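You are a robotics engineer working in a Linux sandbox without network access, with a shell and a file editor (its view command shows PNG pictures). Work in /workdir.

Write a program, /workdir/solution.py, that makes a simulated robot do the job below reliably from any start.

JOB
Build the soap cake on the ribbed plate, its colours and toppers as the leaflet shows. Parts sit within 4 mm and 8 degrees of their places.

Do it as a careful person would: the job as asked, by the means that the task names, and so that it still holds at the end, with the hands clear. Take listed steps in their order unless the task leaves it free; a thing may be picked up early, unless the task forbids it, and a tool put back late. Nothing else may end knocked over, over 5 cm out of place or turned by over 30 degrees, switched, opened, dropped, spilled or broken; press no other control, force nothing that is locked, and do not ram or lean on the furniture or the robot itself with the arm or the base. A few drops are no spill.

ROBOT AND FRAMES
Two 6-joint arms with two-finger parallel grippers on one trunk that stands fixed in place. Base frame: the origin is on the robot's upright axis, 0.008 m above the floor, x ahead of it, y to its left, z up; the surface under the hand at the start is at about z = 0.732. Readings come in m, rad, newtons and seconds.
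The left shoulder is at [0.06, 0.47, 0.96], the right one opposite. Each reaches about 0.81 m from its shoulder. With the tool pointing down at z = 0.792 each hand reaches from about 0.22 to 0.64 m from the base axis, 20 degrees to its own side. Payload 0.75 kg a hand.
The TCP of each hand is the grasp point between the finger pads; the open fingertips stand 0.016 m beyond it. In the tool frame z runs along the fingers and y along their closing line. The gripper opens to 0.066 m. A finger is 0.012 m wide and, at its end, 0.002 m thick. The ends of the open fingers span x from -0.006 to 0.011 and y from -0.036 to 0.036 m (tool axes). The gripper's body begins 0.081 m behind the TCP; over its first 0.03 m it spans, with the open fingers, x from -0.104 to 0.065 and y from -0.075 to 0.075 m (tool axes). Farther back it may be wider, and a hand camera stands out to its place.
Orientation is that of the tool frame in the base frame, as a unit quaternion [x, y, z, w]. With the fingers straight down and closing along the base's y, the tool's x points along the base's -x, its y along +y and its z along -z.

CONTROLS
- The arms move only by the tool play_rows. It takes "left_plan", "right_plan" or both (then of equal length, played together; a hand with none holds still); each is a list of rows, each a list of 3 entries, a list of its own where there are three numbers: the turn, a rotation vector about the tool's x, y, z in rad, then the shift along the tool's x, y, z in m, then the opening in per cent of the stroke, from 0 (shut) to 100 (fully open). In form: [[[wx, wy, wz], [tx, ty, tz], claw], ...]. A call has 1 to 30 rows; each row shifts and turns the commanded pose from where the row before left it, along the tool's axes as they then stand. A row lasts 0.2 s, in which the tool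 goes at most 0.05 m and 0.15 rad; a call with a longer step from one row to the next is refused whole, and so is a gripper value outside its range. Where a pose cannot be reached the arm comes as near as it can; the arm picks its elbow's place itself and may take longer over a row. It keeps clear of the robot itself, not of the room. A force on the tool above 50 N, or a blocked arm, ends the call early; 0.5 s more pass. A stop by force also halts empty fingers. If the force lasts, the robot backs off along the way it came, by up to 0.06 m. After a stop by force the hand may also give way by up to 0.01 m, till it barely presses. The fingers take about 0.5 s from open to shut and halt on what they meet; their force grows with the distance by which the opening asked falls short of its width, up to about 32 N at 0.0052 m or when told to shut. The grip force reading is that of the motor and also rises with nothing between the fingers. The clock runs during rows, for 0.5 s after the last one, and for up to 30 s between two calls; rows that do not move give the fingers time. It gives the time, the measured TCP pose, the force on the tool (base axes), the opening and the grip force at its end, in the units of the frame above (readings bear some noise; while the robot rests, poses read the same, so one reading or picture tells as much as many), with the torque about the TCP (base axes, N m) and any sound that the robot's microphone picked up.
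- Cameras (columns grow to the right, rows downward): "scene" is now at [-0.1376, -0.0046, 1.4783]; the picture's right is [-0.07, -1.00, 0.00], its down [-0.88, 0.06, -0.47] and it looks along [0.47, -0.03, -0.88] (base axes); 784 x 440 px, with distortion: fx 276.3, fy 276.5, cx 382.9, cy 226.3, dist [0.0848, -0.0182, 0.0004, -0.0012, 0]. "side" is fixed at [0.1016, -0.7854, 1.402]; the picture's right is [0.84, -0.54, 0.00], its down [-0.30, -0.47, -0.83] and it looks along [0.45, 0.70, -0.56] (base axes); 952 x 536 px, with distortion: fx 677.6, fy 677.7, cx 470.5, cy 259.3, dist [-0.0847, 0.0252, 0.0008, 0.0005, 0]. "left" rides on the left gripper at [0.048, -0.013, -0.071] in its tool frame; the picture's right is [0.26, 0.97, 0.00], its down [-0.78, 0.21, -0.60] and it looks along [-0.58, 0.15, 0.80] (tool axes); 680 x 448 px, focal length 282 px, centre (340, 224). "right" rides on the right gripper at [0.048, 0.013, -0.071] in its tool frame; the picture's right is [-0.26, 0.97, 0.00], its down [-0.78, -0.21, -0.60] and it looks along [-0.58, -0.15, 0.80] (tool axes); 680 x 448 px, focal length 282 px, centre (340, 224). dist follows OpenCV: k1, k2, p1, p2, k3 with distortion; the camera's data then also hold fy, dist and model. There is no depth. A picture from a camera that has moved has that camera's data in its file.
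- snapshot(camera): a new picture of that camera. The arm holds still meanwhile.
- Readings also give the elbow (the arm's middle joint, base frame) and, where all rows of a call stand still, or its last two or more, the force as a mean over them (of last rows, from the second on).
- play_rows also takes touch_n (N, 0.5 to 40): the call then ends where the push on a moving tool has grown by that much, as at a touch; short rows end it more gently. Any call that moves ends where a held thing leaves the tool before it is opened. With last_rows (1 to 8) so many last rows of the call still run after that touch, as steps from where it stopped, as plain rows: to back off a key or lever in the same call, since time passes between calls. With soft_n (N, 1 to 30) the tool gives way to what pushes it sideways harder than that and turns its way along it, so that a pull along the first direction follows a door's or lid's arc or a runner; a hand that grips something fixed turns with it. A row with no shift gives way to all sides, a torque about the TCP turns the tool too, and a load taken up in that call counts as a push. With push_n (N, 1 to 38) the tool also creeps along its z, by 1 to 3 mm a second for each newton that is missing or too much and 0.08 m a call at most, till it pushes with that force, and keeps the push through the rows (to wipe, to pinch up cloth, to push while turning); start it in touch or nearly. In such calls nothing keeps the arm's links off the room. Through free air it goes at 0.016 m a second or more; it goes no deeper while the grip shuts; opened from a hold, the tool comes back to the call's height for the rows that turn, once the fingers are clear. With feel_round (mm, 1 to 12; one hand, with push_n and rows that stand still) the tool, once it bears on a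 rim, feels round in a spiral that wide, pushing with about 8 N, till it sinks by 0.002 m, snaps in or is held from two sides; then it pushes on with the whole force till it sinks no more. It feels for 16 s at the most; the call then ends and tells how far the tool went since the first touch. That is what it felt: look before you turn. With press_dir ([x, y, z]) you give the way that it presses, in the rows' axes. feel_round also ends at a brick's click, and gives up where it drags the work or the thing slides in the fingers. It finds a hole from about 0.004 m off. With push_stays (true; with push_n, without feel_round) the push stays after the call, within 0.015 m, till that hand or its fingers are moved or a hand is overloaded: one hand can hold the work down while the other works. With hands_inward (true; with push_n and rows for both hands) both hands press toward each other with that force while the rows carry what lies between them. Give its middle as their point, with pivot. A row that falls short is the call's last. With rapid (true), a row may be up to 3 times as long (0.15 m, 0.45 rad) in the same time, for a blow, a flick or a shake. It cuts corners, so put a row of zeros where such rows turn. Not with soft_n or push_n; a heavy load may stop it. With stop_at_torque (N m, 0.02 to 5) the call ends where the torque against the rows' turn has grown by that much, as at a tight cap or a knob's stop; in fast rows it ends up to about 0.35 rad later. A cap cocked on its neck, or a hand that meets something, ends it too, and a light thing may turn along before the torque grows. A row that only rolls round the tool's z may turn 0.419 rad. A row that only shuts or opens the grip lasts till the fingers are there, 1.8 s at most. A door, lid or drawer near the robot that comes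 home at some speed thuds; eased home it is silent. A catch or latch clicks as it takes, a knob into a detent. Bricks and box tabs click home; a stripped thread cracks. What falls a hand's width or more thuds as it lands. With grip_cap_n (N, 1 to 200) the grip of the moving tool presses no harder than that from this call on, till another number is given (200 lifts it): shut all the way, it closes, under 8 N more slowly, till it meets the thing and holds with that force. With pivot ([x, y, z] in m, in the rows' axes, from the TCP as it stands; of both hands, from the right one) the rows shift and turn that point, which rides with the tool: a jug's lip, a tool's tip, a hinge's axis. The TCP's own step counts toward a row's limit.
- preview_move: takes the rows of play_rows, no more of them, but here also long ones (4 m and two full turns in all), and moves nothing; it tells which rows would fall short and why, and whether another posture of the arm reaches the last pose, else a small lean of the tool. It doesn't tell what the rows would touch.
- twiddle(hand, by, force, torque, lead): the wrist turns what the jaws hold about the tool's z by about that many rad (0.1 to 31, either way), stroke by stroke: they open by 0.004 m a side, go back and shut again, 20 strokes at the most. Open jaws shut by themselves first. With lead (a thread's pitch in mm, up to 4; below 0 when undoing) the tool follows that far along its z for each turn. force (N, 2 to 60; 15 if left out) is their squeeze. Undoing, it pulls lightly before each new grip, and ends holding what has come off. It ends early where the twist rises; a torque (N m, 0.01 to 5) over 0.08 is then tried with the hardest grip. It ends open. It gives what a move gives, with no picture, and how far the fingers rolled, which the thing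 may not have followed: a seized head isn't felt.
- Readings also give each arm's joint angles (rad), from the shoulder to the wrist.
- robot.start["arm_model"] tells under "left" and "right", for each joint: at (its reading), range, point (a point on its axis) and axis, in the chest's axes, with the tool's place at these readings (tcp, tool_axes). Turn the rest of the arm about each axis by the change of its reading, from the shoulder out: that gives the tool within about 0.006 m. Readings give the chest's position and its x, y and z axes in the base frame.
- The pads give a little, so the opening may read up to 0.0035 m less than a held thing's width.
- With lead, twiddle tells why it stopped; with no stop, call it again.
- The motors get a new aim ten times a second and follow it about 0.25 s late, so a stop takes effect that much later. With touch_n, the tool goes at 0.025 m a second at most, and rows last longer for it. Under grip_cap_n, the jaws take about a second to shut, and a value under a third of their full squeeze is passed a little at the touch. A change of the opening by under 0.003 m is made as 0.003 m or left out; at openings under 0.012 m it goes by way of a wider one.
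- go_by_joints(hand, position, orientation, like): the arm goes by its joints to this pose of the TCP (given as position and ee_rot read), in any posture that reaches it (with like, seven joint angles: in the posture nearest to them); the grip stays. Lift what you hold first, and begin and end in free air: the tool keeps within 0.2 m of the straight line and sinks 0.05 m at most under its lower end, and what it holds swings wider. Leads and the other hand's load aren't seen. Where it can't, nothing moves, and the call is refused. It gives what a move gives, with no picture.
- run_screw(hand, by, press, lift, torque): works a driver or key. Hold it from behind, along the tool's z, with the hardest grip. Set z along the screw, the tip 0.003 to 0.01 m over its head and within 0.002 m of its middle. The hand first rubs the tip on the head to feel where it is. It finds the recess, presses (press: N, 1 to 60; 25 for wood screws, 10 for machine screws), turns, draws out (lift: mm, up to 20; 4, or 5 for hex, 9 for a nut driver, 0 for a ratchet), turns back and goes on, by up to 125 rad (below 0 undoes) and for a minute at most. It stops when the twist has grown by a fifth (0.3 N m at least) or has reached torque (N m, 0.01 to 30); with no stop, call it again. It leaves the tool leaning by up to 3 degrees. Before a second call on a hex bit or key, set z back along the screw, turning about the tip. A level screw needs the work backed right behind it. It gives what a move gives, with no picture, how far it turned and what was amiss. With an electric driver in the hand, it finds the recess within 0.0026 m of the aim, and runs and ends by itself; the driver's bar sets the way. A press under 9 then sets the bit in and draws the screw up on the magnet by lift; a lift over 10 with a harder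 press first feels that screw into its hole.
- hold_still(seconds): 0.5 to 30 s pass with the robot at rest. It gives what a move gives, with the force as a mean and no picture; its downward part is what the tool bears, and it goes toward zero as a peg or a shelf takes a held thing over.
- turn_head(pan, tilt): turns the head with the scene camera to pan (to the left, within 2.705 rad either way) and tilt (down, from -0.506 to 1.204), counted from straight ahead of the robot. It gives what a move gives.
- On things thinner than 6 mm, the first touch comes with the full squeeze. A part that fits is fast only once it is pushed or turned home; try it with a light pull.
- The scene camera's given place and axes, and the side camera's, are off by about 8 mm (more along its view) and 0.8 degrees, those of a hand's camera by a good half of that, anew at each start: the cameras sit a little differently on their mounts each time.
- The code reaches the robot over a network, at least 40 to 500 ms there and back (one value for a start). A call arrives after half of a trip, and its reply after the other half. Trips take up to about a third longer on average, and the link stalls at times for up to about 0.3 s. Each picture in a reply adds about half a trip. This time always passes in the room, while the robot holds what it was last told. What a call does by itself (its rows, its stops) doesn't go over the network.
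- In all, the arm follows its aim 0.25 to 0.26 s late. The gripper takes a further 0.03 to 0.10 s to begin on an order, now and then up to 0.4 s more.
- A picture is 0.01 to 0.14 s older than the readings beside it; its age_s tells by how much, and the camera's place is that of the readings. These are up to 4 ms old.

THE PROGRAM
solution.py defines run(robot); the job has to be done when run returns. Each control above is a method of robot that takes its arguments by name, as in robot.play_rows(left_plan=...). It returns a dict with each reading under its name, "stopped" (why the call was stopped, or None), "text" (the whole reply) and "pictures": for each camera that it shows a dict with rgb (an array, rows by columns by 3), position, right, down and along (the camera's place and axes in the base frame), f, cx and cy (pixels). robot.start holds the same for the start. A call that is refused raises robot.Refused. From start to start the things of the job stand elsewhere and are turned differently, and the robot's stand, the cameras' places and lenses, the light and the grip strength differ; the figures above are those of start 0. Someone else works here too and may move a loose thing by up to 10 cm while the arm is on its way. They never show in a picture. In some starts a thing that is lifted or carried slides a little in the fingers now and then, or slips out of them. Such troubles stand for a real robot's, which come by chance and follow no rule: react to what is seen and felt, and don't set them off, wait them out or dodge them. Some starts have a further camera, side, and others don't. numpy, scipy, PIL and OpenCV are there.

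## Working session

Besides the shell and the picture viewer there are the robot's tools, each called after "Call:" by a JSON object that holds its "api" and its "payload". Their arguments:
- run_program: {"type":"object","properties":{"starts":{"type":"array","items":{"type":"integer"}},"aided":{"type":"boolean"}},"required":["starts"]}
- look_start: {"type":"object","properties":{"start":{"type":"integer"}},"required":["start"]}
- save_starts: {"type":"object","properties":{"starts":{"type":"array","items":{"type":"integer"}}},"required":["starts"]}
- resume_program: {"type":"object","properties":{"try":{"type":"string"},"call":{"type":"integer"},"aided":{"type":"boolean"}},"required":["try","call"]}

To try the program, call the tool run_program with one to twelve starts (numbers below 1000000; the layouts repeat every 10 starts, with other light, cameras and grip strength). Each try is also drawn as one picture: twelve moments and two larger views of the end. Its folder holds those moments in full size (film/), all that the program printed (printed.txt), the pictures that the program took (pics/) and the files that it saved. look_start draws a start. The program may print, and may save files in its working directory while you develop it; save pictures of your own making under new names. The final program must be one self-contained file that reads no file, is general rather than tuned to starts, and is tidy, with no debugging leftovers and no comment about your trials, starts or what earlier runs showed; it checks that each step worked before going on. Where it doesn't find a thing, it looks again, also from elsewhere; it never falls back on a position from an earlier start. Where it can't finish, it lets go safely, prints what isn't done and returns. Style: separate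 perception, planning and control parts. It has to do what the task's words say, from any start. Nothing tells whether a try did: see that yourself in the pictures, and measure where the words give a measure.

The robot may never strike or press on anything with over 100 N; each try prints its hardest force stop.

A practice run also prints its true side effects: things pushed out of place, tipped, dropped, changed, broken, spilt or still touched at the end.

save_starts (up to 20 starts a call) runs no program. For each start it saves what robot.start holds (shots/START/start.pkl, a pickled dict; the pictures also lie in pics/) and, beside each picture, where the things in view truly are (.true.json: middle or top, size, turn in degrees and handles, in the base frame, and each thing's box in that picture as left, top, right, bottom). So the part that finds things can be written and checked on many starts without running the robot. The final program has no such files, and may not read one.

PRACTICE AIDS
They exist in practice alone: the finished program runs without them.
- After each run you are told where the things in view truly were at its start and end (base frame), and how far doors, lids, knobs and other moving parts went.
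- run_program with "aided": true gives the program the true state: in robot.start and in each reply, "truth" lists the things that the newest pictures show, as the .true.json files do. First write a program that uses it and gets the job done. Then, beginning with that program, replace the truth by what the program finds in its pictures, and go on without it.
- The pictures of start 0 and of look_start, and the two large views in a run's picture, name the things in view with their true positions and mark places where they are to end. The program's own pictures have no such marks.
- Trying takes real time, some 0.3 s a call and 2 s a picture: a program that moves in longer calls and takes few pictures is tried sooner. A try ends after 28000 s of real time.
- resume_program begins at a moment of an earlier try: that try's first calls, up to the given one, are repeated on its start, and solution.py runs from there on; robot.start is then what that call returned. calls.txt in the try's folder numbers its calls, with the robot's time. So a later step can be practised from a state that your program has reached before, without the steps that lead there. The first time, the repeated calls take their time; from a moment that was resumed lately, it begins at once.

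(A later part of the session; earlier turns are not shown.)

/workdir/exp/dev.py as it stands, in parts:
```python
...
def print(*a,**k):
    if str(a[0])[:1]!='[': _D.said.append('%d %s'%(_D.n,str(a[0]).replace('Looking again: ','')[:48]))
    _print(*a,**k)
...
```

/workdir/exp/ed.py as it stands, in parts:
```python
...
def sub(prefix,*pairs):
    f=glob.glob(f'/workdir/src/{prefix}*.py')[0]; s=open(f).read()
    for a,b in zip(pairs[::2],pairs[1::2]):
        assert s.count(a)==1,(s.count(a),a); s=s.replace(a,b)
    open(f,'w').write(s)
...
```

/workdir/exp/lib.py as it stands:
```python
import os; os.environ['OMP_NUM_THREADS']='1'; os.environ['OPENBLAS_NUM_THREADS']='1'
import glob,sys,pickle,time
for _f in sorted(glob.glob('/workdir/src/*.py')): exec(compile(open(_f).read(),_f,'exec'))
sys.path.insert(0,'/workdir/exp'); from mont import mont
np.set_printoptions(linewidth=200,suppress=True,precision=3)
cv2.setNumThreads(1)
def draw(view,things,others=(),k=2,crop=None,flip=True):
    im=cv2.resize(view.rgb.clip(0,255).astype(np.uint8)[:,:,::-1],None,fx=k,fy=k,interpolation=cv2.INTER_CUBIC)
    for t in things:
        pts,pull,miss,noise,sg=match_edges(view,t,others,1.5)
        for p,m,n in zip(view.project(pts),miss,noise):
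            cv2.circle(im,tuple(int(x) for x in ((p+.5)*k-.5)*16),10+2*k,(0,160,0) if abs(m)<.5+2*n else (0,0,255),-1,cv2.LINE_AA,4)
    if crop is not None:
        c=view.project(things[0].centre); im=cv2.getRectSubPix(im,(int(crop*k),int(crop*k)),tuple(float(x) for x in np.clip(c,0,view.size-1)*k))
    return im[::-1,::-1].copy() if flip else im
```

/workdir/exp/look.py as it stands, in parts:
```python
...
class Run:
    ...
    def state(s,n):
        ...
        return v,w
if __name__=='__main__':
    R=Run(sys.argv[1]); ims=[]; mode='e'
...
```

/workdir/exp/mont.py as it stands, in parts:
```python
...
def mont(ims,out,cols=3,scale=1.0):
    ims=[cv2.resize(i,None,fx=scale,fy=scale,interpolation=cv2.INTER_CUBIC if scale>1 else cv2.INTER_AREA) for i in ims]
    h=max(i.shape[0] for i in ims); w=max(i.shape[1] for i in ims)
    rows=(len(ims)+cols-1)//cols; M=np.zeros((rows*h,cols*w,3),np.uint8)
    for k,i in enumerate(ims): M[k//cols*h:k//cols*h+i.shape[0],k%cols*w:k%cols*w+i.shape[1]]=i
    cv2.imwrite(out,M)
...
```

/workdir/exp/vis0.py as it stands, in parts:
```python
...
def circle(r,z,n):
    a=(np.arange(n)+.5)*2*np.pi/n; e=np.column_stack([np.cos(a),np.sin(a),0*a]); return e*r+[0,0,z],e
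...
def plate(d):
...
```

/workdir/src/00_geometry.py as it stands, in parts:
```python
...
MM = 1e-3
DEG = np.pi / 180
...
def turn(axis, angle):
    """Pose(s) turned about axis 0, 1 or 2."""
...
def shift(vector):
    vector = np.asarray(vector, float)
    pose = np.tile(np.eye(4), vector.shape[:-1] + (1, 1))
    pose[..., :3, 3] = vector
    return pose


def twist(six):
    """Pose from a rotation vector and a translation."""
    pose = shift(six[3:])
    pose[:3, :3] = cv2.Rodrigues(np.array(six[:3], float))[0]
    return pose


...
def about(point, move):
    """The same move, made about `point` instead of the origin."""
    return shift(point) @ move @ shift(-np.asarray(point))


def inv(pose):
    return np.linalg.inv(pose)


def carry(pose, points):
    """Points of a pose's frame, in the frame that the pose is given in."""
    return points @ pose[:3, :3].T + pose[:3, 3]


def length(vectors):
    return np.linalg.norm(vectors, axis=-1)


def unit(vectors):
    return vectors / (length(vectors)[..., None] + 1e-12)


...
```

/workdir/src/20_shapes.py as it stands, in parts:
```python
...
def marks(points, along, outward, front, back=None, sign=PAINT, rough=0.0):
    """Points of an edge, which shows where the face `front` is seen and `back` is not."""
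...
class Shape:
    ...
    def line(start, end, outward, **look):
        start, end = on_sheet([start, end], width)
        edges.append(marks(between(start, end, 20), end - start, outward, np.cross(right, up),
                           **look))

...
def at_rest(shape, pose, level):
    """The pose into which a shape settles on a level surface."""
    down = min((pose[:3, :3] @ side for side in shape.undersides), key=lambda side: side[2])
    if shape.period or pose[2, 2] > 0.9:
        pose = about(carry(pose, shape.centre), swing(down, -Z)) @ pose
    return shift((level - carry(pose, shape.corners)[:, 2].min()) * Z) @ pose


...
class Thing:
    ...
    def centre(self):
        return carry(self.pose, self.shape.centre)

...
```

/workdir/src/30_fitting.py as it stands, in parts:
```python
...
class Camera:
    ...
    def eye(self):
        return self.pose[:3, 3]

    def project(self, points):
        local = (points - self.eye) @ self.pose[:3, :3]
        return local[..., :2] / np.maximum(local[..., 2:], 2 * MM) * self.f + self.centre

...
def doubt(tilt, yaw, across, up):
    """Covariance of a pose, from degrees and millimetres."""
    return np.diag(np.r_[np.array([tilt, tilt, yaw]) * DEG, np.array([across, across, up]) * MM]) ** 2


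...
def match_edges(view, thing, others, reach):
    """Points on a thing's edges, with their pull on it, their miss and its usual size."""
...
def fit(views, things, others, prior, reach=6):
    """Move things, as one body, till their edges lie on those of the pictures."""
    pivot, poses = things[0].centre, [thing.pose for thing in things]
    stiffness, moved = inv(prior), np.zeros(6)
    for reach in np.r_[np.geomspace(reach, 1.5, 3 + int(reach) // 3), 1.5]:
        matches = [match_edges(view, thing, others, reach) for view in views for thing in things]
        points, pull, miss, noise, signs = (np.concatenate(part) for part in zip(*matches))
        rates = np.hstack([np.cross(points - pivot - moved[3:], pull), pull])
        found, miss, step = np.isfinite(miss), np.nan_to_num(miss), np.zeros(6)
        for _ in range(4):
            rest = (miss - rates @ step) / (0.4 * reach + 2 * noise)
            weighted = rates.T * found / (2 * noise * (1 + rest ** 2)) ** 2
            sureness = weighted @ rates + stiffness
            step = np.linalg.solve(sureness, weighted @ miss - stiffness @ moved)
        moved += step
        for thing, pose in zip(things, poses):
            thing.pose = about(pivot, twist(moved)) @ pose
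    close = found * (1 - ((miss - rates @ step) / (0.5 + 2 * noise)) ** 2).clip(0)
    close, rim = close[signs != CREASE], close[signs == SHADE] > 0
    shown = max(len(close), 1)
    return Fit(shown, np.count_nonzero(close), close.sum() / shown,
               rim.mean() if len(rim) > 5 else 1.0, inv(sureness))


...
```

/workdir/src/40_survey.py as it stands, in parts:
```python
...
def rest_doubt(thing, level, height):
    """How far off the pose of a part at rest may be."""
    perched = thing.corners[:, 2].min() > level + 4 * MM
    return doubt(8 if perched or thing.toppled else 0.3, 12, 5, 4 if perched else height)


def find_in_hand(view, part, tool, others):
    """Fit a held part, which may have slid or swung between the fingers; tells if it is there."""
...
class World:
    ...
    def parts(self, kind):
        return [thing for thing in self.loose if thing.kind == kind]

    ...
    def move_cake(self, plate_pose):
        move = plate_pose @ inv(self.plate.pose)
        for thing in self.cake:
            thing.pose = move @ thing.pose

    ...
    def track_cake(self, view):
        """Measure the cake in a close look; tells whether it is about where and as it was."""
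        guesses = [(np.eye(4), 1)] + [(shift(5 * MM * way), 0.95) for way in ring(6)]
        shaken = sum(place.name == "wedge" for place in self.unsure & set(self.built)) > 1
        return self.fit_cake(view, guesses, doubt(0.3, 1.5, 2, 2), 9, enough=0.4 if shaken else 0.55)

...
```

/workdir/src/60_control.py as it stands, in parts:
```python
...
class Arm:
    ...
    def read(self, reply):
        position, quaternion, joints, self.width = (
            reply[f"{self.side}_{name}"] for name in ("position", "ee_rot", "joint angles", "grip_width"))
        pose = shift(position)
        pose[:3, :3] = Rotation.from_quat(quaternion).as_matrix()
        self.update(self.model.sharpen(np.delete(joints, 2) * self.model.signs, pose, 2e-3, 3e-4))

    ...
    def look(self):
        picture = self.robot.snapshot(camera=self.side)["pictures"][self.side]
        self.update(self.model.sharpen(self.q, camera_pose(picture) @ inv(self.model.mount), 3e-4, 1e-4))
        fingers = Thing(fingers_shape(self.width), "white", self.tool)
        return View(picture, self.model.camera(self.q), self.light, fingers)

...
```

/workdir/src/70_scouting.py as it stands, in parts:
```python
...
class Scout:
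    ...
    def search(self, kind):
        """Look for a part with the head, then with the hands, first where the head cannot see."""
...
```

View /workdir/view/a.png

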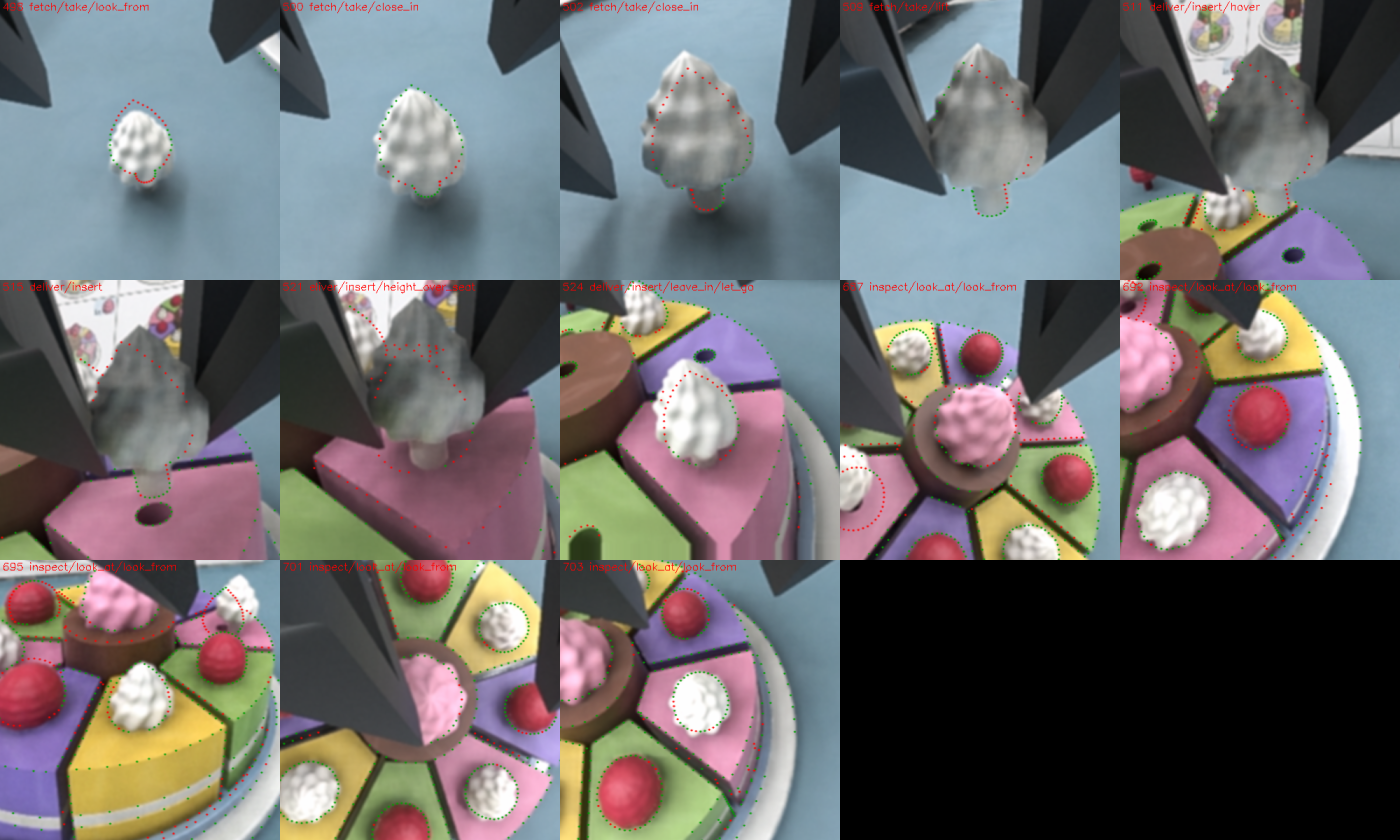

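```bash
cd /workdir && cat > /tmp/q.py <<'E'
exec(open('/workdir/exp/look.py').read().split("\nif __name__")[0])
R=Run('20:42')
for n in (498,500,502,509,511,515,521,524):
    v,w=R.state(n); t=(w.held or [min(w.things,key=lambda t:length(t.centre-v.fingers[0].pose[:3,3])+(t.shape.name!='swirl'))])[0]
    print(n,t.pose[:3,3].round(4),t.pose[:3,2].round(2),'lvl',round(w.level,4),'eye',v.eye.round(3),'d',length(t.centre-v.eye).round(4),'inhand',(carry(inv(v.fingers[0].pose),t.centre)*1e3).round(1), w.scale)
print([l[2]['right_position'] for l in R.log[494:512] if l[0]=='play_rows'])
E
python3 /tmp/q.py; head -5 runs/020_start42/printed.txt | cut -c1-200; cat src/20_shapes.py
```

```text
498 [ 0.365 -0.132  0.745] [ 0. -0.  1.] lvl 0.7446 eye [ 0.405 -0.244  0.868] d 0.1586 inhand [-1.  -3.2 81.2] 0.9941820322386371
500 [ 0.365 -0.131  0.741] [-0. -0.  1.] lvl 0.7446 eye [ 0.393 -0.216  0.835] d 0.1171 inhand [ 9.5 -0.2 40.9] 0.9941820322386371
502 [ 0.365 -0.128  0.738] [-0. -0.  1.] lvl 0.7446 eye [ 0.389 -0.208  0.802] d 0.0957 inhand [ 0.1 -0.5 12.6] 0.9941820322386371
509 [ 0.365 -0.129  0.796] [-0.05  0.05  1.  ] lvl 0.7446 eye [ 0.387 -0.206  0.855] d 0.0906 inhand [ 1.2 -0.   7.3] 0.9941820322386371
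511 [ 0.506 -0.072  0.855] [0.   0.02 1.  ] lvl 0.7446 eye [ 0.439 -0.119  0.908] d 0.09 inhand [1.4 0.4 6.8] 0.9941820322386371
515 [ 0.512 -0.068  0.805] [-0.    0.01  1.  ] lvl 0.7446 eye [ 0.444 -0.116  0.857] d 0.0895 inhand [1.4 0.5 6.3] 0.9941820322386371
521 [ 0.511 -0.066  0.787] [-0.01 -0.01  1.  ] lvl 0.7446 eye [ 0.444 -0.115  0.844] d 0.0916 inhand [ 5.7  0.7 11.3] 0.9941820322386371
524 [ 0.512 -0.066  0.787] [-0. -0.  1.] lvl 0.7446 eye [ 0.432 -0.129  0.9  ] d 0.1388 inhand [24.4 -1.  67.5] 0.9941820322386371
[[0.2638, -0.6249, 0.9436], [0.2638, -0.6249, 0.9436], [0.4133, -0.3723, 0.8795], [0.376, -0.1729, 0.8263], [0.3643, -0.144, 0.7936], [0.3599, -0.1355, 0.7618], [0.3596, -0.1316, 0.7596], [0.3597, -0.1322, 0.7625], [0.3585, -0.1329, 0.7586], [0.3585, -0.1328, 0.7586], [0.3585, -0.1328, 0.7586], [0.359, -0.1332, 0.8144], [0.5014, -0.0702, 0.8763]]
[68] calib [ 0.51  -0.014  0.744] yaw 3.6 scale 0.994 20 misfit [1.1 1.4 1.8]
[68] calib [ 0.51  -0.014  0.745] yaw 3.6 scale 0.994 27 misfit [1.  1.3 1.9]
[68] stock {'rack of 5': 1, 'rack of 4': 1, 'wedge': 8, 'rose': 1, 'core': 1, 'berry': 4, 'swirl': 4}
[78] steps pink26 purple37 yellow04 green15 brownN white0246 red1357 pinkN
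[85] steps pink26 purple37 yellow04 green15 brownN white0246 red1357 pinkN
# =============================================================================
# Models: the things on the table
# =============================================================================

# Proportions of the kit; its size is measured anew at each run.
PLATE = dict(radius=98, brim=8, floor=8.9, rim_in=81.9, rim_out=86.3, rim=15,
             rib_from=32.3, rib_width=2.65, rib=14.45)
WEDGE = dict(inner=28.15, hole_at=56.3, outer=80.5, gap=2.28, height=44.7, hole=4.47,
             band_low=16.5, band_high=22.7)
CORE = dict(radius=26.5, height=61.2, hole=4.4)
PEG = dict(radius=3.92, height=11)
HEADS = {  # mean outline above the peg, as radius and height
    "swirl": [(10.3, 11), (12.1, 15), (10.9, 22), (7, 29), (0.4, 36.5)],
    "rose": [(15.8, 11), (18.4, 17), (16.3, 27.5), (10.4, 38), (0.4, 49.3)],
    "berry": [(7.7, 11), (11.2, 13), (11.9, 16.5), (11.8, 20), (11.2, 24), (9.1, 28), (5.7, 31),
              (2.5, 32.6)],
}
LYING = {  # the ways a topper can lie, in degrees from upright, and how unsteady each is
    "swirl": {76: 6, 118: 5}, "rose": {45: 6, 118: 12}, "berry": {64: 4, 94: 8, 130: 8, 162: 8},
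}
RACK = dict(pitch=50, width=44, height=19)

# The leaflet's layout, in widths of the sheet from the middle of its lower edge.
SHEET_HEIGHT = 0.707
SHEET_LEAN = 28.5 * DEG
PANEL_COLUMNS = np.linspace(-0.476, 0.476, 5)
PANEL_ROWS = np.linspace(0.635, 0.024, 4)
ICON_INSET = np.array([0.026, 0.022])
TOP_VIEW, TOP_VIEW_RADIUS = np.array([0.297, 0.111]), 0.068

# What tells an edge in a picture: the thing's colour ends, it gets darker, the shade changes
# on the thing, it changes from the thing to one of the same colour, or either of the first two.
PAINT, SHADE, CREASE, FAINT, DULL = range(5)
EDGE = np.dtype([(name, float, 3) for name in ("point", "along", "outward", "front", "back")]
                + [("sign", int), ("rough", float)])


def marks(points, along, outward, front, back=None, sign=PAINT, rough=0.0):
    """Points of an edge, which shows where the face `front` is seen and `back` is not."""
    edge = np.zeros(len(points), EDGE)
    values = points, along, outward, front, -front if back is None else back, sign, rough
    for name, value in zip(EDGE.names, values):
        edge[name] = value
    return edge


def corner(points, one, other, sign=PAINT, inward=False):
    """The edge between two faces, as an outline from either side."""
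    outward = (one + other) * (-1 if inward else 1)
    return [marks(points, np.cross(one, other), outward, *faces, sign=sign)
            for faces in ((one, other), (other, one))]


def crease(points, one, other):
    return marks(points, np.cross(one, other), one - other, one, -other, CREASE)


def hole_edge(radius, height):
    spokes = ring(16)
    return marks(spokes * radius + height * Z, np.cross(Z, spokes), -spokes, Z, sign=SHADE)


def between(start, end, count):
    return start + np.outer((np.arange(count) + 0.7) / (count + 0.4), end - start)


def lathe(profile, sides=24):
    return Solid(np.vstack([ring(sides) * radius + height * Z for radius, height in profile]))


@dataclass(eq=False)
class Shape:
    """A kind of thing. Its frame has z up and the origin in its underside."""
    name: str
    solids: list
    edges: list
    roughness: tuple = ()           # of each solid's outline, where the solids are round
    undersides: tuple = (-Z,)       # directions that can point down at rest
    period: float = 2 * np.pi       # of its symmetry about z; 0 if it is round

    def __post_init__(self):
        self.corners = np.vstack([solid.corners for solid in self.solids])
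        self.height = self.corners[:, 2].max()
        self.centre = self.height / 2 * Z
        self.radius = length(self.corners - self.centre).max()

    def scaled(self, factor):
        edges = [edge.copy() for edge in self.edges]
        for edge in edges:
            edge["point"] *= factor
        return replace(self, edges=edges,
                       solids=[Solid(solid.corners * factor) for solid in self.solids])

    def rests(self, turns):
        """For each underside, the poses in which it lies on it with its centre over the origin."""
        poses = []
        for down in self.undersides:
            lying = turn(1, np.arccos(-down[2])) @ turn(2, -heading(down))
            lying[:3, 3] = -np.r_[carry(lying, self.centre)[:2], min(self.corners @ lying[2, :3])]
            period = self.period if abs(down[2]) == 1 else 2 * np.pi
            poses.append(turn(2, np.arange(turns if period else 1) * period / turns) @ lying)
        return poses

    def edges_from(self, eye):
        """Its edges that face an eye, given in the shape's own frame."""
        outlines = [marks(*solid.outline(eye), unit(eye - solid.centre), rough=rough)
                    for solid, rough in zip(self.solids, self.roughness)]
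        edges = np.concatenate(self.edges + outlines)
        sight = unit(eye - edges["point"])
        front, back = ((edges[face] * sight).sum(1) for face in ("front", "back"))
        edges = edges[(front > 0.1) & (back < -0.1 * (edges["sign"] == CREASE))]
        beyond = 2 if outlines else 1       # an outline shows neither behind nor before another solid
        for solid in self.solids if len(self.solids) > 1 else ():
            edges = edges[~solid.hides(eye, eye + beyond * (edges["point"] - eye), -0.2 * MM)]
        return edges


def plate_shape(radius, brim, floor, rim_in, rim_out, rim, rib_from, rib_width, rib):
    spokes = ring(96, 0.5)
    edges = corner(spokes * radius + brim * Z, spokes, Z) + corner(spokes * radius, spokes, -Z)
    walls = [(spokes * rim_out, spokes, rim), (spokes * rim_in, -spokes, rim)]
    for along, side in product(ring(8, 0.5), (1, -1)):
        face = side * np.cross(Z, along)
        walls.append((between(along * rib_from, along * rim_in * 0.94, 10) + face * rib_width / 2,
                      face, rib))
    for foot, face, height in walls:
        edges += corner(foot + height * Z, face, Z, DULL, inward=True)
        edges += corner(foot + floor * Z, face, -Z, DULL, inward=True)
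    body = lathe([(radius, 0), (radius, brim), (rim_out, floor)], 32)
    return Shape("plate", [body], edges, period=np.pi / 4)


def wedge_shape(inner, hole_at, outer, gap, height, hole, band_low, band_high):
    half = np.pi / 8
    narrow = inner * np.tan(half) - gap / np.cos(half)
    arc = np.linspace(-1, 1, 7) * (half - np.arcsin(gap / outer))
    plan = np.array([[inner, narrow, 0], [inner, -narrow, 0]]
                    + [[outer * np.cos(a), outer * np.sin(a), 0] for a in arc]) - hole_at * X
    ends = np.roll(plan, -1, 0)
    faces = unit(np.cross(ends - plan, Z))
    edges = [hole_edge(hole, height)]
    for start, end, face, before in zip(plan, ends, faces, np.roll(faces, 1, 0)):
        line = between(start, end, round(length(end - start) / outer * 20))
        for level, band, cap in ((height, band_high, Z), (0, band_low, -Z)):
            edges += corner(line + level * Z, face, cap, DULL)
            edges.append(crease(line + level * Z, face, cap))
            edges.append(marks(line[::2] + band * Z, end - start, -cap, face))
        edges += corner(between(start, start + height * Z, 10), face, before, DULL)
    return Shape("wedge", [Solid(np.vstack([plan, plan + height * Z]))], edges,
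                 undersides=(-Z, Z, faces[1], faces[-1], X, -X))


def core_shape(radius, height, hole):
    body = lathe([(radius, 0), (radius, height)], 48)
    spokes = ring(32)
    edges = [hole_edge(hole, height), crease(spokes * radius + height * Z, spokes, Z),
             crease(spokes * radius, spokes, -Z)]
    return Shape("core", [body], edges, (0,), (-Z, Z, X), period=0)


def topper_shape(name, radius, height):
    profile = np.array(HEADS[name]) * MM
    solids = [lathe(profile), lathe([(radius, 0), (radius, height * 1.3)])]
    rough = profile[:, 0].max() * (0.015 if name == "berry" else 0.05)
    undersides = (-Z, *(np.sin(a * DEG) * X - np.cos(a * DEG) * Z for a in LYING[name]))
    return Shape(name, solids, [], (rough, 0), undersides, period=0)


def rack_shape(holes, pitch, width, height):
    plan = ring(4, 0.5) * [holes * pitch, width, 0] / np.sqrt(2)
    edges = []
    for start, end in zip(plan, np.roll(plan, -1, 0)):
        line, face = between(start, end, 10), unit(np.cross(end - start, Z))
        edges += corner(line, face, -Z) + corner(line + height * Z, face, Z)
    return Shape(f"rack of {holes}", [Solid(np.vstack([plan, plan + height * Z]))], edges,
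                 period=np.pi)


def fingers_shape(width):
    """The fingers as their own hand's camera sees them, in the tool frame."""
    lines = [((-1.5, 0, 15.5), (-16, 4.1, -24.5), X), ((-1.5, 0, 15.5), (8.5, 0, 15.5), -Z),
             ((8.5, 1.7, 15.5), (14.5, 14.8, -14.5), -Y)]
    edges = []
    for side, (start, end, darker) in product((1, -1), lines):
        start, end = (np.array([start, end]) * MM + width / 2 * Y) * [1, side, 1]
        edges.append(marks(between(start, end, 14), end - start, darker * [1, side, 1], -Z,
                           sign=SHADE))
    return Shape("fingers", finger_solids(width), edges)


OPEN_FINGERS = fingers_shape(STROKE)


def on_sheet(spots, width):
    """Places on the leaflet's print, in the leaflet's frame, whose x points behind it."""
    return np.asarray(spots) * width @ [-Y, np.sin(SHEET_LEAN) * X + np.cos(SHEET_LEAN) * Z]


def leaflet_shape(width):
    right, up = on_sheet(np.eye(2), 1)
    edges = []

    def line(start, end, outward, **look):
        start, end = on_sheet([start, end], width)
        edges.append(marks(between(start, end, 20), end - start, outward, np.cross(right, up),
                           **look))

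    line((-0.5, 0), (0.5, 0), -up)
    for side in (1, -1):
        line((side / 2, 0), (side / 2, SHEET_HEIGHT / 4), side * right)
        for x in PANEL_COLUMNS:
            line((x, PANEL_ROWS[0]), (x, PANEL_ROWS[2]), side * right, sign=SHADE, rough=0.7 * MM)
        for y in PANEL_ROWS:
            line((PANEL_COLUMNS[0], y), (PANEL_COLUMNS[-1], y), side * up, sign=SHADE,
                 rough=0.7 * MM)
    sheet = on_sheet(list(product((-0.5, 0.5), (0, SHEET_HEIGHT))), width)
    return Shape("leaflet", [Solid(np.vstack([sheet, sheet * [1.2, 1, 0]]))], edges)


def kit_shapes(scale):
    def metres(proportions):
        return {name: value * MM for name, value in proportions.items()}

    shapes = [plate_shape(**metres(PLATE)), wedge_shape(**metres(WEDGE)),
              core_shape(**metres(CORE)), *(topper_shape(name, **metres(PEG)) for name in HEADS),
              *(rack_shape(holes, **metres(RACK)) for holes in (4, 5))]
    return {shape.name: shape.scaled(scale) for shape in shapes}


def least_move(shape, start, end):
    """The move that takes a shape from one pose to another, with no needless spin if it is round."""
    if shape.period:
        return end @ inv(start)
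    return shift(end[:3, 3]) @ swing(start[:3, 2], end[:3, 2]) @ shift(-start[:3, 3])


def at_rest(shape, pose, level):
    """The pose into which a shape settles on a level surface."""
    down = min((pose[:3, :3] @ side for side in shape.undersides), key=lambda side: side[2])
    if shape.period or pose[2, 2] > 0.9:
        pose = about(carry(pose, shape.centre), swing(down, -Z)) @ pose
    return shift((level - carry(pose, shape.corners)[:, 2].min()) * Z) @ pose


def tipped(shape, axis):
    """The move that tips a standing shape over an edge of its underside, till its axis is as given."""
    move = swing(Z, axis)
    return about(shape.corners[np.argmin(shape.corners @ move[2, :3])], move)


def centred(shape, in_hand):
    """The pose in the tool frame into which closing fingers push a shape."""
    across = carry(in_hand, shape.corners)[:, 1]
    return shift(-(across.min() + across.max()) / 2 * Y) @ in_hand


@dataclass(eq=False)
class Thing:
    shape: Shape
    colour: str
    pose: np.ndarray
    seen_from: float = np.inf       # distance of the nearest look at it so far

    @property
    def centre(self):
        return carry(self.pose, self.shape.centre)

    @property
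    def corners(self):
        return carry(self.pose, self.shape.corners)

    @property
    def kind(self):
        return self.colour, self.shape.name

    @property
    def toppled(self):
        return self.shape.name in HEADS and tilt_of(self.pose) > 20 * DEG

    def distance(self, points):
        local = carry(inv(self.pose), points)
        return np.min([solid.distance(local) for solid in self.shape.solids], axis=0)

    def hides(self, eye, points, margin):
        hidden = np.zeros(len(points), bool)
        aside = length(np.cross(unit(points - eye), self.centre - eye))
        near = aside < self.shape.radius + margin
        if near.any():
            back = inv(self.pose)
            for solid in self.shape.solids:
                hidden[near] |= solid.hides(carry(back, eye), carry(back, points[near]), margin)
        return hidden


# The robot's own deck, with the feet of the arms.
PLATFORM = Thing(Shape("platform", [box((-0.4, 0.185), (-0.62, 0.62), (0, 0.838))]
                       + [box((-0.02, 0.14), (y - 0.08, y + 0.08), (0, 1.02)) for y in (-0.47, 0.47)],
                       []), "white", np.eye(4))


@dataclass(frozen=True)
class Place:
    """A place in the cake. Slots count leftward from the far one; None is the middle."""
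    colour: str
    name: str
    slot: int | None

    @property
    def kind(self):
        return self.colour, self.name

    def __str__(self):
        where = "the middle" if self.slot is None else f"slot {self.slot}"
        return f"the {self.colour} {self.name} in {where}"
```

```bash
cd /workdir && cat > /tmp/q.py <<'E'
exec(open('/workdir/exp/look.py').read().split("\nif __name__")[0])
R=Run('20:42'); ims=[]
def edges_im(v,t,others,reach,k=4,crop=120):
    pts,pull,miss,noise,sg=match_edges(v,t,others,reach)
    c=v.project(t.centre); M=np.array([[k,0,crop*k/2-k*c[0]],[0,k,crop*k/2-k*c[1]]])
    im=cv2.warpAffine(v.rgb.astype(np.uint8)[:,:,::-1].copy(),M,(crop*k,crop*k),flags=cv2.INTER_CUBIC)
    px=v.project(pts); nr=unit((pull@v.pose[:3,:3])[:,:2])
    for p,n,m in zip(px,nr,miss):
        a=tuple((M@np.r_[p,1]).astype(int)); cv2.circle(im,a,2,(0,255,0) if np.isfinite(m) else (0,0,255),-1)
        if np.isfinite(m): b=tuple((M@np.r_[p+n*m,1]).astype(int)); cv2.line(im,a,b,(0,255,255),1); cv2.circle(im,b,2,(255,0,255),-1)
    return im[::-1,::-1].copy()
if __name__=='__main__':
  for n in (498,500,502):
    v,w=R.state(n); t=min(w.loose,key=lambda t:length(t.centre-v.fingers[0].pose[:3,3])); print(v.light)
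    t.pose=shift([.367,-.138,w.level]); t.seen_from=.15
    ims.append(edges_im(v,t,w.things,6))
    r=fit([v],[t],w.things,doubt(.5,12,5,2),10); print(n,t.pose[:3,3].round(4),r.support,r.closeness)
    ims.append(edges_im(v,t,w.things,2))
  mont(ims,'view/a.png',3,.9)
E
cp /tmp/q.py exp/v1.py; python3 /tmp/q.py
```

```text
[[209. 228. 228.]
 [116. 154. 170.]]
498 [ 0.365 -0.132  0.743] 0.7959183673469388 0.648228875627176
[[209. 228. 228.]
 [116. 154. 170.]]
500 [ 0.367 -0.138  0.746] 1.0 0.9087620851950153
[[209. 228. 228.]
 [116. 154. 170.]]
502 [ 0.367 -0.137  0.745] 0.8867924528301887 0.7466420946678441
```

View /workdir/view/a.png

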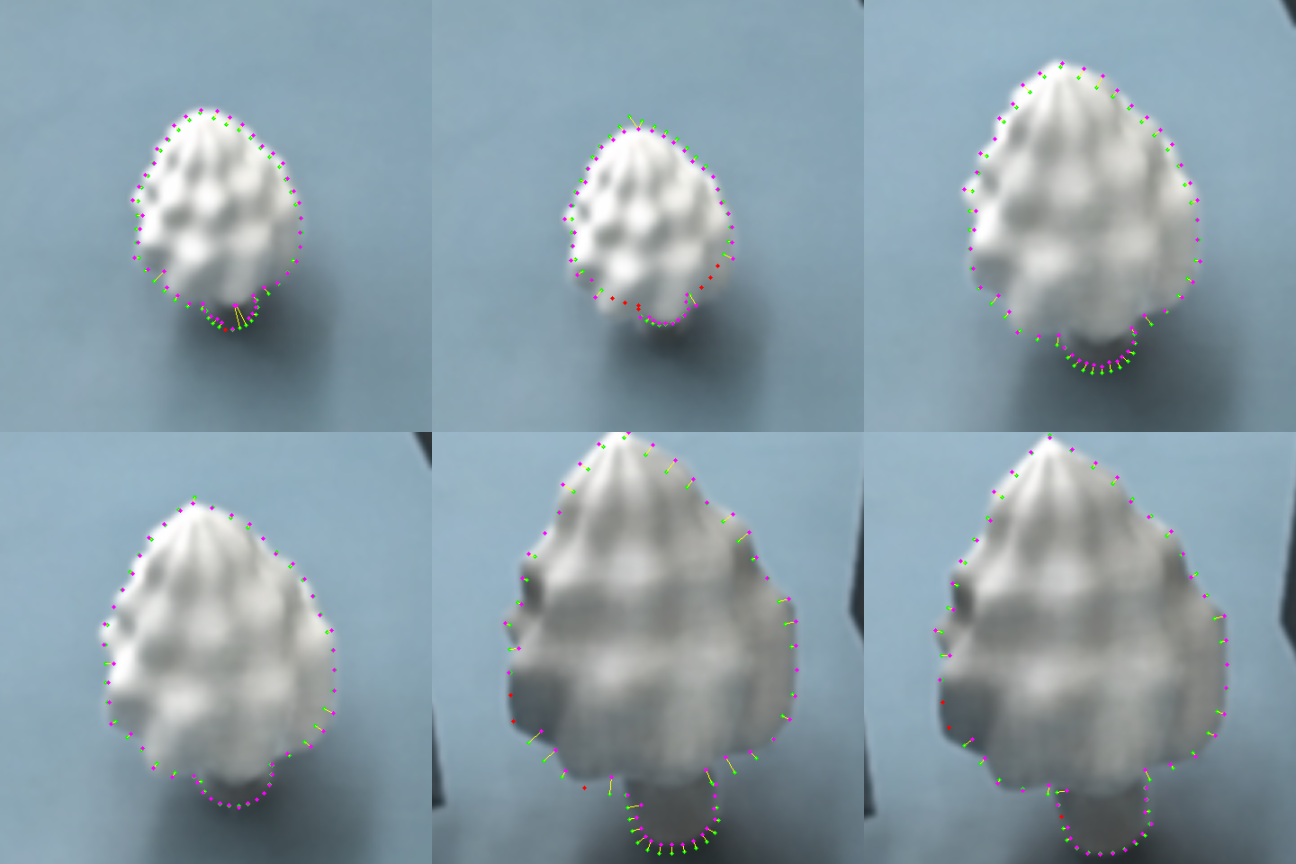

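```bash
cd /workdir && head -c 1500 exp/f8.py; cat > exp/v2.py <<'E'
# replay the look chain of upright topper takes from perturbed first guesses
exec(open('/workdir/exp/look.py').read().split("\nif __name__")[0])
import os
if os.environ.get('PATCH'): exec(open(os.environ['PATCH']).read())
rng=np.random.default_rng(0); out=[]
for name in sys.argv[1:]:
    R=Run(name); N=sorted(R.marks)
    for i,n in enumerate(N[:-3]):
        W=[R.marks[m]['where'] for m in N[i:i+4]]
        if not(W[0].endswith('take/look_from') and W[1].endswith('close_in') and W[2].endswith('close_in') and W[3].endswith('lift')): continue
        v3,w3=R.state(N[i+3])
        if not w3.held or w3.held[0].shape.name not in os.environ.get('K','swirl,rose'): continue
        V=[R.state(m)[0] for m in N[i:i+3]]; w=R.state(N[i+2])[1]
        t=min(w.parts(w3.held[0].kind),key=lambda t:length(t.centre-V[2].fingers[0].pose[:3,3]))
        if t.toppled: continue
        t.seen_from=.15; p=t.pose[:3,3]; d=t.centre-V[2].eye; p0=p+d*(w.level-p[2])/d[2]; res=[]
        for k in range(6):
            t.pose=shift(p0+np.r_[rng.normal(0,2.5,2),0]*MM)
            for j in (1,2):
                t.pose=shift(np.r_[t.centre[:2],w.level]); fit(V[:j],[t],w.things,doubt(.5,12,5,2),10); t.pose=at_rest(t.shape,t.pose,w.level)
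            fit(V[:2],[t],w.things,rest_doubt(t,w.level,3)); r=fit(V,[t],w.things,rest_doubt(t,w.level,3))
            res.append([*((t.pose[:3,3]-p0)*1e3),r.support])
        res=np.array(res); best=res[res[:,3].argmax()]; e=length(res[:,:3]-best[:3]); out.append(np.c_[res,e])
        if e.max()>1.5 or res[:,3].min()<.8: print(name,n,t.shape.name,'err',e.round(1),'sup',res[:,3].round(2),'z',res[:,2].round(1))
out=np.vstack(out); print(len(out),'bad',(out[:,4]>2).sum(),'z rms %.2f'%np.sqrt((out[:,2]**2).mean()),'zmax %.1f'%abs(out[:,2]).max(),'sup %.3f'%out[:,3].mean())
E
A="20:40 20:41 20:42 20:43 20:44 20:45 20:46 20:47 20:48 20:49"; B="20:54 19:31 19:32 19:33 19:34 19:35 19:36 19:37 19:38 19:39"; time (python3 exp/v2.py $A > /tmp/a.txt & python3 exp/v2.py $B >/tmp/b.txt; wait); cat /tmp/a.txt /tmp/b.txt
```

```text
exec(open('/workdir/exp/lib.py').read())
def show(v,w,k=2,flip=False):
    im=cv2.resize(v.rgb.clip(0,255).astype(np.uint8)[:,:,::-1],None,fx=k,fy=k,interpolation=cv2.INTER_CUBIC)
    for t in w.things:
        if (t.centre-v.eye)@v.pose[:3,2]<.03: continue
        for o in v.outlines(t): cv2.polylines(im,[(((o+.5)*k-.5)*16).clip(-1e6,1e6).astype(np.int32)],True,(0,0,255) if tilt_of(t.pose)>.2 else (0,90,0),1,cv2.LINE_AA,4)
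    return im[::-1,::-1].copy() if flip else im
if __name__=='__main__':
  from collections import Counter
  ims=[]
  for s in(0,3,7):
    sc=[l for l in pickle.load(open(f'runs/007_start{s}/log.pkl','rb')) if l['tag']=='scene'][0]; T=sc['truth']; t0=time.time()
    v=View(sc['scene'],camera_pose(sc['scene'])); v.balance(measure_light([v],WORK_MIDDLE,.22)); w=World()
    print(w.find_cake(v)); w.rescale(stand_on(w.plate,v.eye,w.level)); w.leaflet=find_leaflet(v,w.level); w.review(v)
    print(s,w.scale,w.plate.pose[:3,3],heading(w.plate.pose[:,0])/DEG,T[0],Counter(t.shape.name for t in w.loose),time.time()-t0, tilt_of(w.leaflet.pose)/DEG)
    for t in T[1:]:
        o=min(w.loose,key=lambda o:length(o.centre-t['centre']))
        if 'wedge' in t['name']: print(((o.centre-t['centre'])*1e3).round(),round(wrap(heading(o.pose[:,0])/DEG-t['yaw'],360)),end='; ')
    ims.append(show(v,w)[120:720,260:1320])
  mont(ims,'view/a.png',2,.9)
20:41 390 swirl err [0.2 0.  0.2 0.3 5.3 0.1] sup [0.99 0.99 0.99 0.98 0.32 0.99] z [-0.   0.1 -0.  -0.   4.   0.1]
20:42 498 swirl err [ 8.9  9.  10.4 11.1  9.6  0. ] sup [0.66 0.7  0.68 0.62 0.64 0.95] z [-3.9 -4.  -5.1 -5.6 -4.4  0.8]
20:45 428 swirl err [ 0.1 12.3  0.2  0.2  0.3  0. ] sup [0.96 0.31 0.97 0.96 0.95 0.97] z [ 1.1 11.3  0.9  0.9  0.8  1.1]
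20:45 459 swirl err [ 0.  15.1  0.2  0.   0.1  0.4] sup [0.98 0.54 0.99 0.99 0.97 0.97] z [ 0.4 -5.7  0.5  0.4  0.4  0.6]
288 bad 8 z rms 1.16 zmax 11.3 sup 0.964
19:38 495 swirl err [ 0.   0.   0.   0.   0.1 13.1] sup [0.99 0.99 0.99 0.99 0.97 0.24] z [-0.8 -0.8 -0.8 -0.8 -0.8 10.1]
282 bad 1 z rms 0.94 zmax 10.1 sup 0.969
real	0m53.982s
user	1m41.435s
sys	0m0.829s
```

```bash
cd /workdir && sed -n '/^class Solid/,$p' src/00_geometry.py; cat exp/lib.py | head -20
cat > exp/patch.py <<'E'
import inspect,re
def patch(prefix,name,*pairs):
    s=open(glob.glob(f'/workdir/src/{prefix}*.py')[0]).read()
    for a,b in zip(pairs[::2],pairs[1::2]):
        assert s.count(a)==1,a; s=s.replace(a,b)
    i=re.search(rf'^(def|class) {name}\b',s,re.M).start(); j=s.find('\n\n\n',i); exec(s[i:j if j>0 else None],globals())
E
cat > /tmp/p1.py <<'E'
exec(open('/workdir/exp/patch.py').read())
patch('30','fit','weighted = rates.T * found / (2 * noise * (1 + rest ** 2)) ** 2','weighted = rates.T * found / (np.hypot(2 * noise, 0.5*(reach-1.5)) * (1 + rest ** 2)) ** 2')
E
cat > exp/v2.sh <<'E'
A="20:40 20:41 20:42 20:43 20:44 20:45 20:46 20:47 20:48 20:49"; B="20:54 19:31 19:32 19:33 19:34 19:35 19:36 19:37 19:38 19:39"; S=${S:-exp/v2.py}; (python3 $S $A > /tmp/a.txt 2>&1 & python3 $S $B >/tmp/b.txt 2>&1; wait); cat /tmp/a.txt /tmp/b.txt
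E
chmod +x exp/v2.sh; PATCH=/tmp/p1.py exp/v2.sh
```

```text
class Solid:
    """A convex body, for lines of sight and for clearances."""

    def __init__(self, corners):
        self.corners = np.array(corners, float)
        planes = np.unique(ConvexHull(self.corners).equations.round(5), axis=0)
        self.normals, self.offsets = planes[:, :3], planes[:, 3]
        self.centre = (self.corners.min(0) + self.corners.max(0)) / 2
        self.radius = length(self.corners - self.centre).max()

    def distance(self, points):
        return (points @ self.normals.T + self.offsets).max(-1)

    def hides(self, eye, points, margin):
        height = points @ self.normals.T + self.offsets - margin
        rate = (eye - points) @ self.normals.T + 1e-12
        crossing = -height / rate
        enter = np.where(rate < 0, crossing, 0).max(1, initial=0)
        leave = np.where(rate > 0, crossing, 1).min(1, initial=1)
        return enter < leave

    def outline(self, eye, count=40):
        """Points all round its outline, with the outline's direction and the outward one."""
        sight = unit(self.centre - eye)
        across = np.linalg.svd(sight[None])[2][1:]
        rays = self.corners - eye
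        flat = rays @ across.T / np.maximum(rays @ sight, MM)[:, None]
        loop = self.corners[cv2.convexHull(flat.astype(np.float32), returnPoints=False)[:, 0]]
        steps = np.roll(loop, -1, 0) - loop
        way = np.r_[0, np.cumsum(length(steps @ across.T))]
        at = np.interp((np.arange(count) + 0.5) / count * way[-1], way, np.arange(len(way)))
        index = at.astype(int)
        points = loop[index] + steps[index] * (at - index)[:, None]
        return points, steps[index], points - self.centre


def box(xs, ys, zs):
    return Solid(list(product(xs, ys, zs)))


import os; os.environ['OMP_NUM_THREADS']='1'; os.environ['OPENBLAS_NUM_THREADS']='1'
import glob,sys,pickle,time
for _f in sorted(glob.glob('/workdir/src/*.py')): exec(compile(open(_f).read(),_f,'exec'))
sys.path.insert(0,'/workdir/exp'); from mont import mont
np.set_printoptions(linewidth=200,suppress=True,precision=3)
cv2.setNumThreads(1)
def draw(view,things,others=(),k=2,crop=None,flip=True):
    im=cv2.resize(view.rgb.clip(0,255).astype(np.uint8)[:,:,::-1],None,fx=k,fy=k,interpolation=cv2.INTER_CUBIC)
    for t in things:
        pts,pull,miss,noise,sg=match_edges(view,t,others,1.5)
        for p,m,n in zip(view.project(pts),miss,noise):
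            cv2.circle(im,tuple(int(x) for x in ((p+.5)*k-.5)*16),10+2*k,(0,160,0) if abs(m)<.5+2*n else (0,0,255),-1,cv2.LINE_AA,4)
    if crop is not None:
        c=view.project(things[0].centre); im=cv2.getRectSubPix(im,(int(crop*k),int(crop*k)),tuple(float(x) for x in np.clip(c,0,view.size-1)*k))
    return im[::-1,::-1].copy() if flip else im
288 bad 0 z rms 0.61 zmax 1.3 sup 0.976
282 bad 0 z rms 0.71 zmax 1.4 sup 0.971
```

```bash
cd /workdir && cat > exp/v3.py <<'E'
# perturbed replays of in-hand fits, cake tracking and judging
exec(open('/workdir/exp/look.py').read().split("\nif __name__")[0])
import os
from collections import defaultdict
if os.environ.get('PATCH'): exec(open(os.environ['PATCH']).read())
rng=np.random.default_rng(0); S=defaultdict(list)
for name in sys.argv[1:]:
    R=Run(name)
    for n,m in R.marks.items():
        if m['where'].endswith('deliver/insert'):
            v,w=R.state(n); t=w.held[0]; t.seen_from=.1; P=t.pose; tool=v.fingers[0].pose
            for k in range(2):
                t.pose=about(t.centre,twist(np.r_[rng.normal(0,3,3)*DEG,rng.normal(0,1.2,3)*MM]))@P
                ok=find_in_hand(v,t,tool,w.things); S['hand '+t.shape.name].append([length((t.pose-P)[:2,3])*1e3,ok]); t.pose=P
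            P=w.plate.pose
            w.move_cake(shift(rng.normal(0,[2.5,2.5,1])*MM)@P@turn(2,rng.normal(0,1)*DEG)); ok=w.track_cake(v)
            q=carry(inv(P),t.pose[:3,3]); S['cake '+t.shape.name].append([length((carry(w.plate.pose,q)-t.pose[:3,3])[:2])*1e3,ok])
for k in sorted(S):
    a=np.array(S[k]); print(k,len(a),'fail',int((a[:,1]==0).sum()),'err',np.percentile(a[:,0],[50,90,99]).round(2),'>2:',(a[:,0]>2).sum(),'>3:',(a[:,0]>3).sum())
E
time S=exp/v3.py exp/v2.sh; echo; S=exp/v3.py PATCH=/tmp/p1.py exp/v2.sh
```

```text
cake berry 40 fail 0 err [0.07 0.15 0.4 ] >2: 0 >3: 0
cake core 10 fail 0 err [0.01 0.05 0.07] >2: 0 >3: 0
cake rose 10 fail 0 err [0.11 0.32 0.77] >2: 0 >3: 0
cake swirl 42 fail 0 err [0.04 0.11 0.42] >2: 0 >3: 0
cake wedge 85 fail 0 err [0.02 0.07 2.34] >2: 2 >3: 1
hand berry 80 fail 0 err [0.18 0.4  0.83] >2: 0 >3: 0
hand core 20 fail 0 err [0.05 0.1  3.28] >2: 1 >3: 1
hand rose 20 fail 0 err [0.62 2.45 4.45] >2: 3 >3: 2
hand swirl 84 fail 0 err [0.45 1.36 2.92] >2: 3 >3: 1
hand wedge 170 fail 0 err [0.09 0.24 0.71] >2: 0 >3: 0
cake berry 40 fail 0 err [0.06 0.14 1.6 ] >2: 1 >3: 0
cake core 10 fail 0 err [0.01 0.12 0.71] >2: 0 >3: 0
cake rose 9 fail 0 err [0.09 0.25 0.78] >2: 0 >3: 0
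cake swirl 41 fail 0 err [0.05 0.12 0.18] >2: 0 >3: 0
cake wedge 93 fail 0 err [0.02 0.1  1.41] >2: 0 >3: 0
hand berry 80 fail 0 err [0.18 0.49 0.95] >2: 0 >3: 0
hand core 20 fail 0 err [0.06 0.12 0.15] >2: 0 >3: 0
hand rose 18 fail 0 err [0.65 2.75 3.34] >2: 5 >3: 2
hand swirl 82 fail 0 err [0.43 1.5  4.79] >2: 3 >3: 3
hand wedge 186 fail 0 err [0.08 0.23 0.45] >2: 0 >3: 0

cake berry 40 fail 0 err [0.06 0.16 0.72] >2: 0 >3: 0
cake core 10 fail 0 err [0.01 0.04 0.05] >2: 0 >3: 0
cake rose 10 fail 0 err [0.11 0.33 0.77] >2: 0 >3: 0
cake swirl 42 fail 0 err [0.04 0.1  0.19] >2: 0 >3: 0
cake wedge 85 fail 0 err [0.02 0.07 2.04] >2: 1 >3: 1
hand berry 80 fail 0 err [0.17 0.39 1.17] >2: 0 >3: 0
hand core 20 fail 1 err [0.05 0.29 3.58] >2: 1 >3: 1
hand rose 20 fail 0 err [0.62 2.47 4.25] >2: 3 >3: 2
hand swirl 84 fail 0 err [0.44 1.27 2.53] >2: 2 >3: 1
hand wedge 170 fail 1 err [0.08 0.24 0.73] >2: 0 >3: 0
cake berry 40 fail 0 err [0.06 0.14 1.61] >2: 1 >3: 0
cake core 10 fail 0 err [0.01 0.04 0.05] >2: 0 >3: 0
cake rose 9 fail 0 err [0.06 0.12 0.12] >2: 0 >3: 0
cake swirl 41 fail 0 err [0.05 0.14 0.79] >2: 0 >3: 0
cake wedge 93 fail 0 err [0.02 0.1  1.26] >2: 0 >3: 0
hand berry 80 fail 0 err [0.19 0.49 0.73] >2: 0 >3: 0
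hand core 20 fail 0 err [0.08 0.13 0.16] >2: 0 >3: 0
hand rose 18 fail 0 err [0.65 2.76 3.31] >2: 5 >3: 2
hand swirl 82 fail 3 err [0.49 1.47 3.84] >2: 3 >3: 2
hand wedge 186 fail 2 err [0.08 0.24 1.15] >2: 1 >3: 1
real	2m10.887s
user	4m2.773s
sys	0m0.620s
```

```bash
cd /workdir && cat > /tmp/p2.py <<'E'
exec(open('/workdir/exp/patch.py').read())
patch('30','fit','weighted = rates.T * found / (2 * noise * (1 + rest ** 2)) ** 2','weighted = rates.T * found / (2 * (noise if reach < 3.5 else noise.max(initial=0)) * (1 + rest ** 2)) ** 2')
E
PATCH=/tmp/p2.py exp/v2.sh; S=exp/v3.py PATCH=/tmp/p2.py exp/v2.sh | grep hand
```

```text
288 bad 0 z rms 0.62 zmax 1.4 sup 0.976
282 bad 0 z rms 0.72 zmax 1.4 sup 0.971
hand berry 80 fail 0 err [0.16 0.38 0.85] >2: 0 >3: 0
hand core 20 fail 0 err [0.05 0.1  3.28] >2: 1 >3: 1
hand rose 20 fail 0 err [0.63 2.74 3.95] >2: 4 >3: 2
hand swirl 84 fail 0 err [0.46 1.23 2.47] >2: 2 >3: 0
hand wedge 170 fail 0 err [0.09 0.24 0.71] >2: 0 >3: 0
hand berry 80 fail 0 err [0.17 0.49 0.73] >2: 0 >3: 0
hand core 20 fail 0 err [0.06 0.12 0.15] >2: 0 >3: 0
hand rose 18 fail 0 err [0.66 2.75 3.3 ] >2: 4 >3: 2
hand swirl 82 fail 2 err [0.48 1.58 3.25] >2: 4 >3: 2
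hand wedge 186 fail 0 err [0.08 0.23 0.45] >2: 0 >3: 0
```

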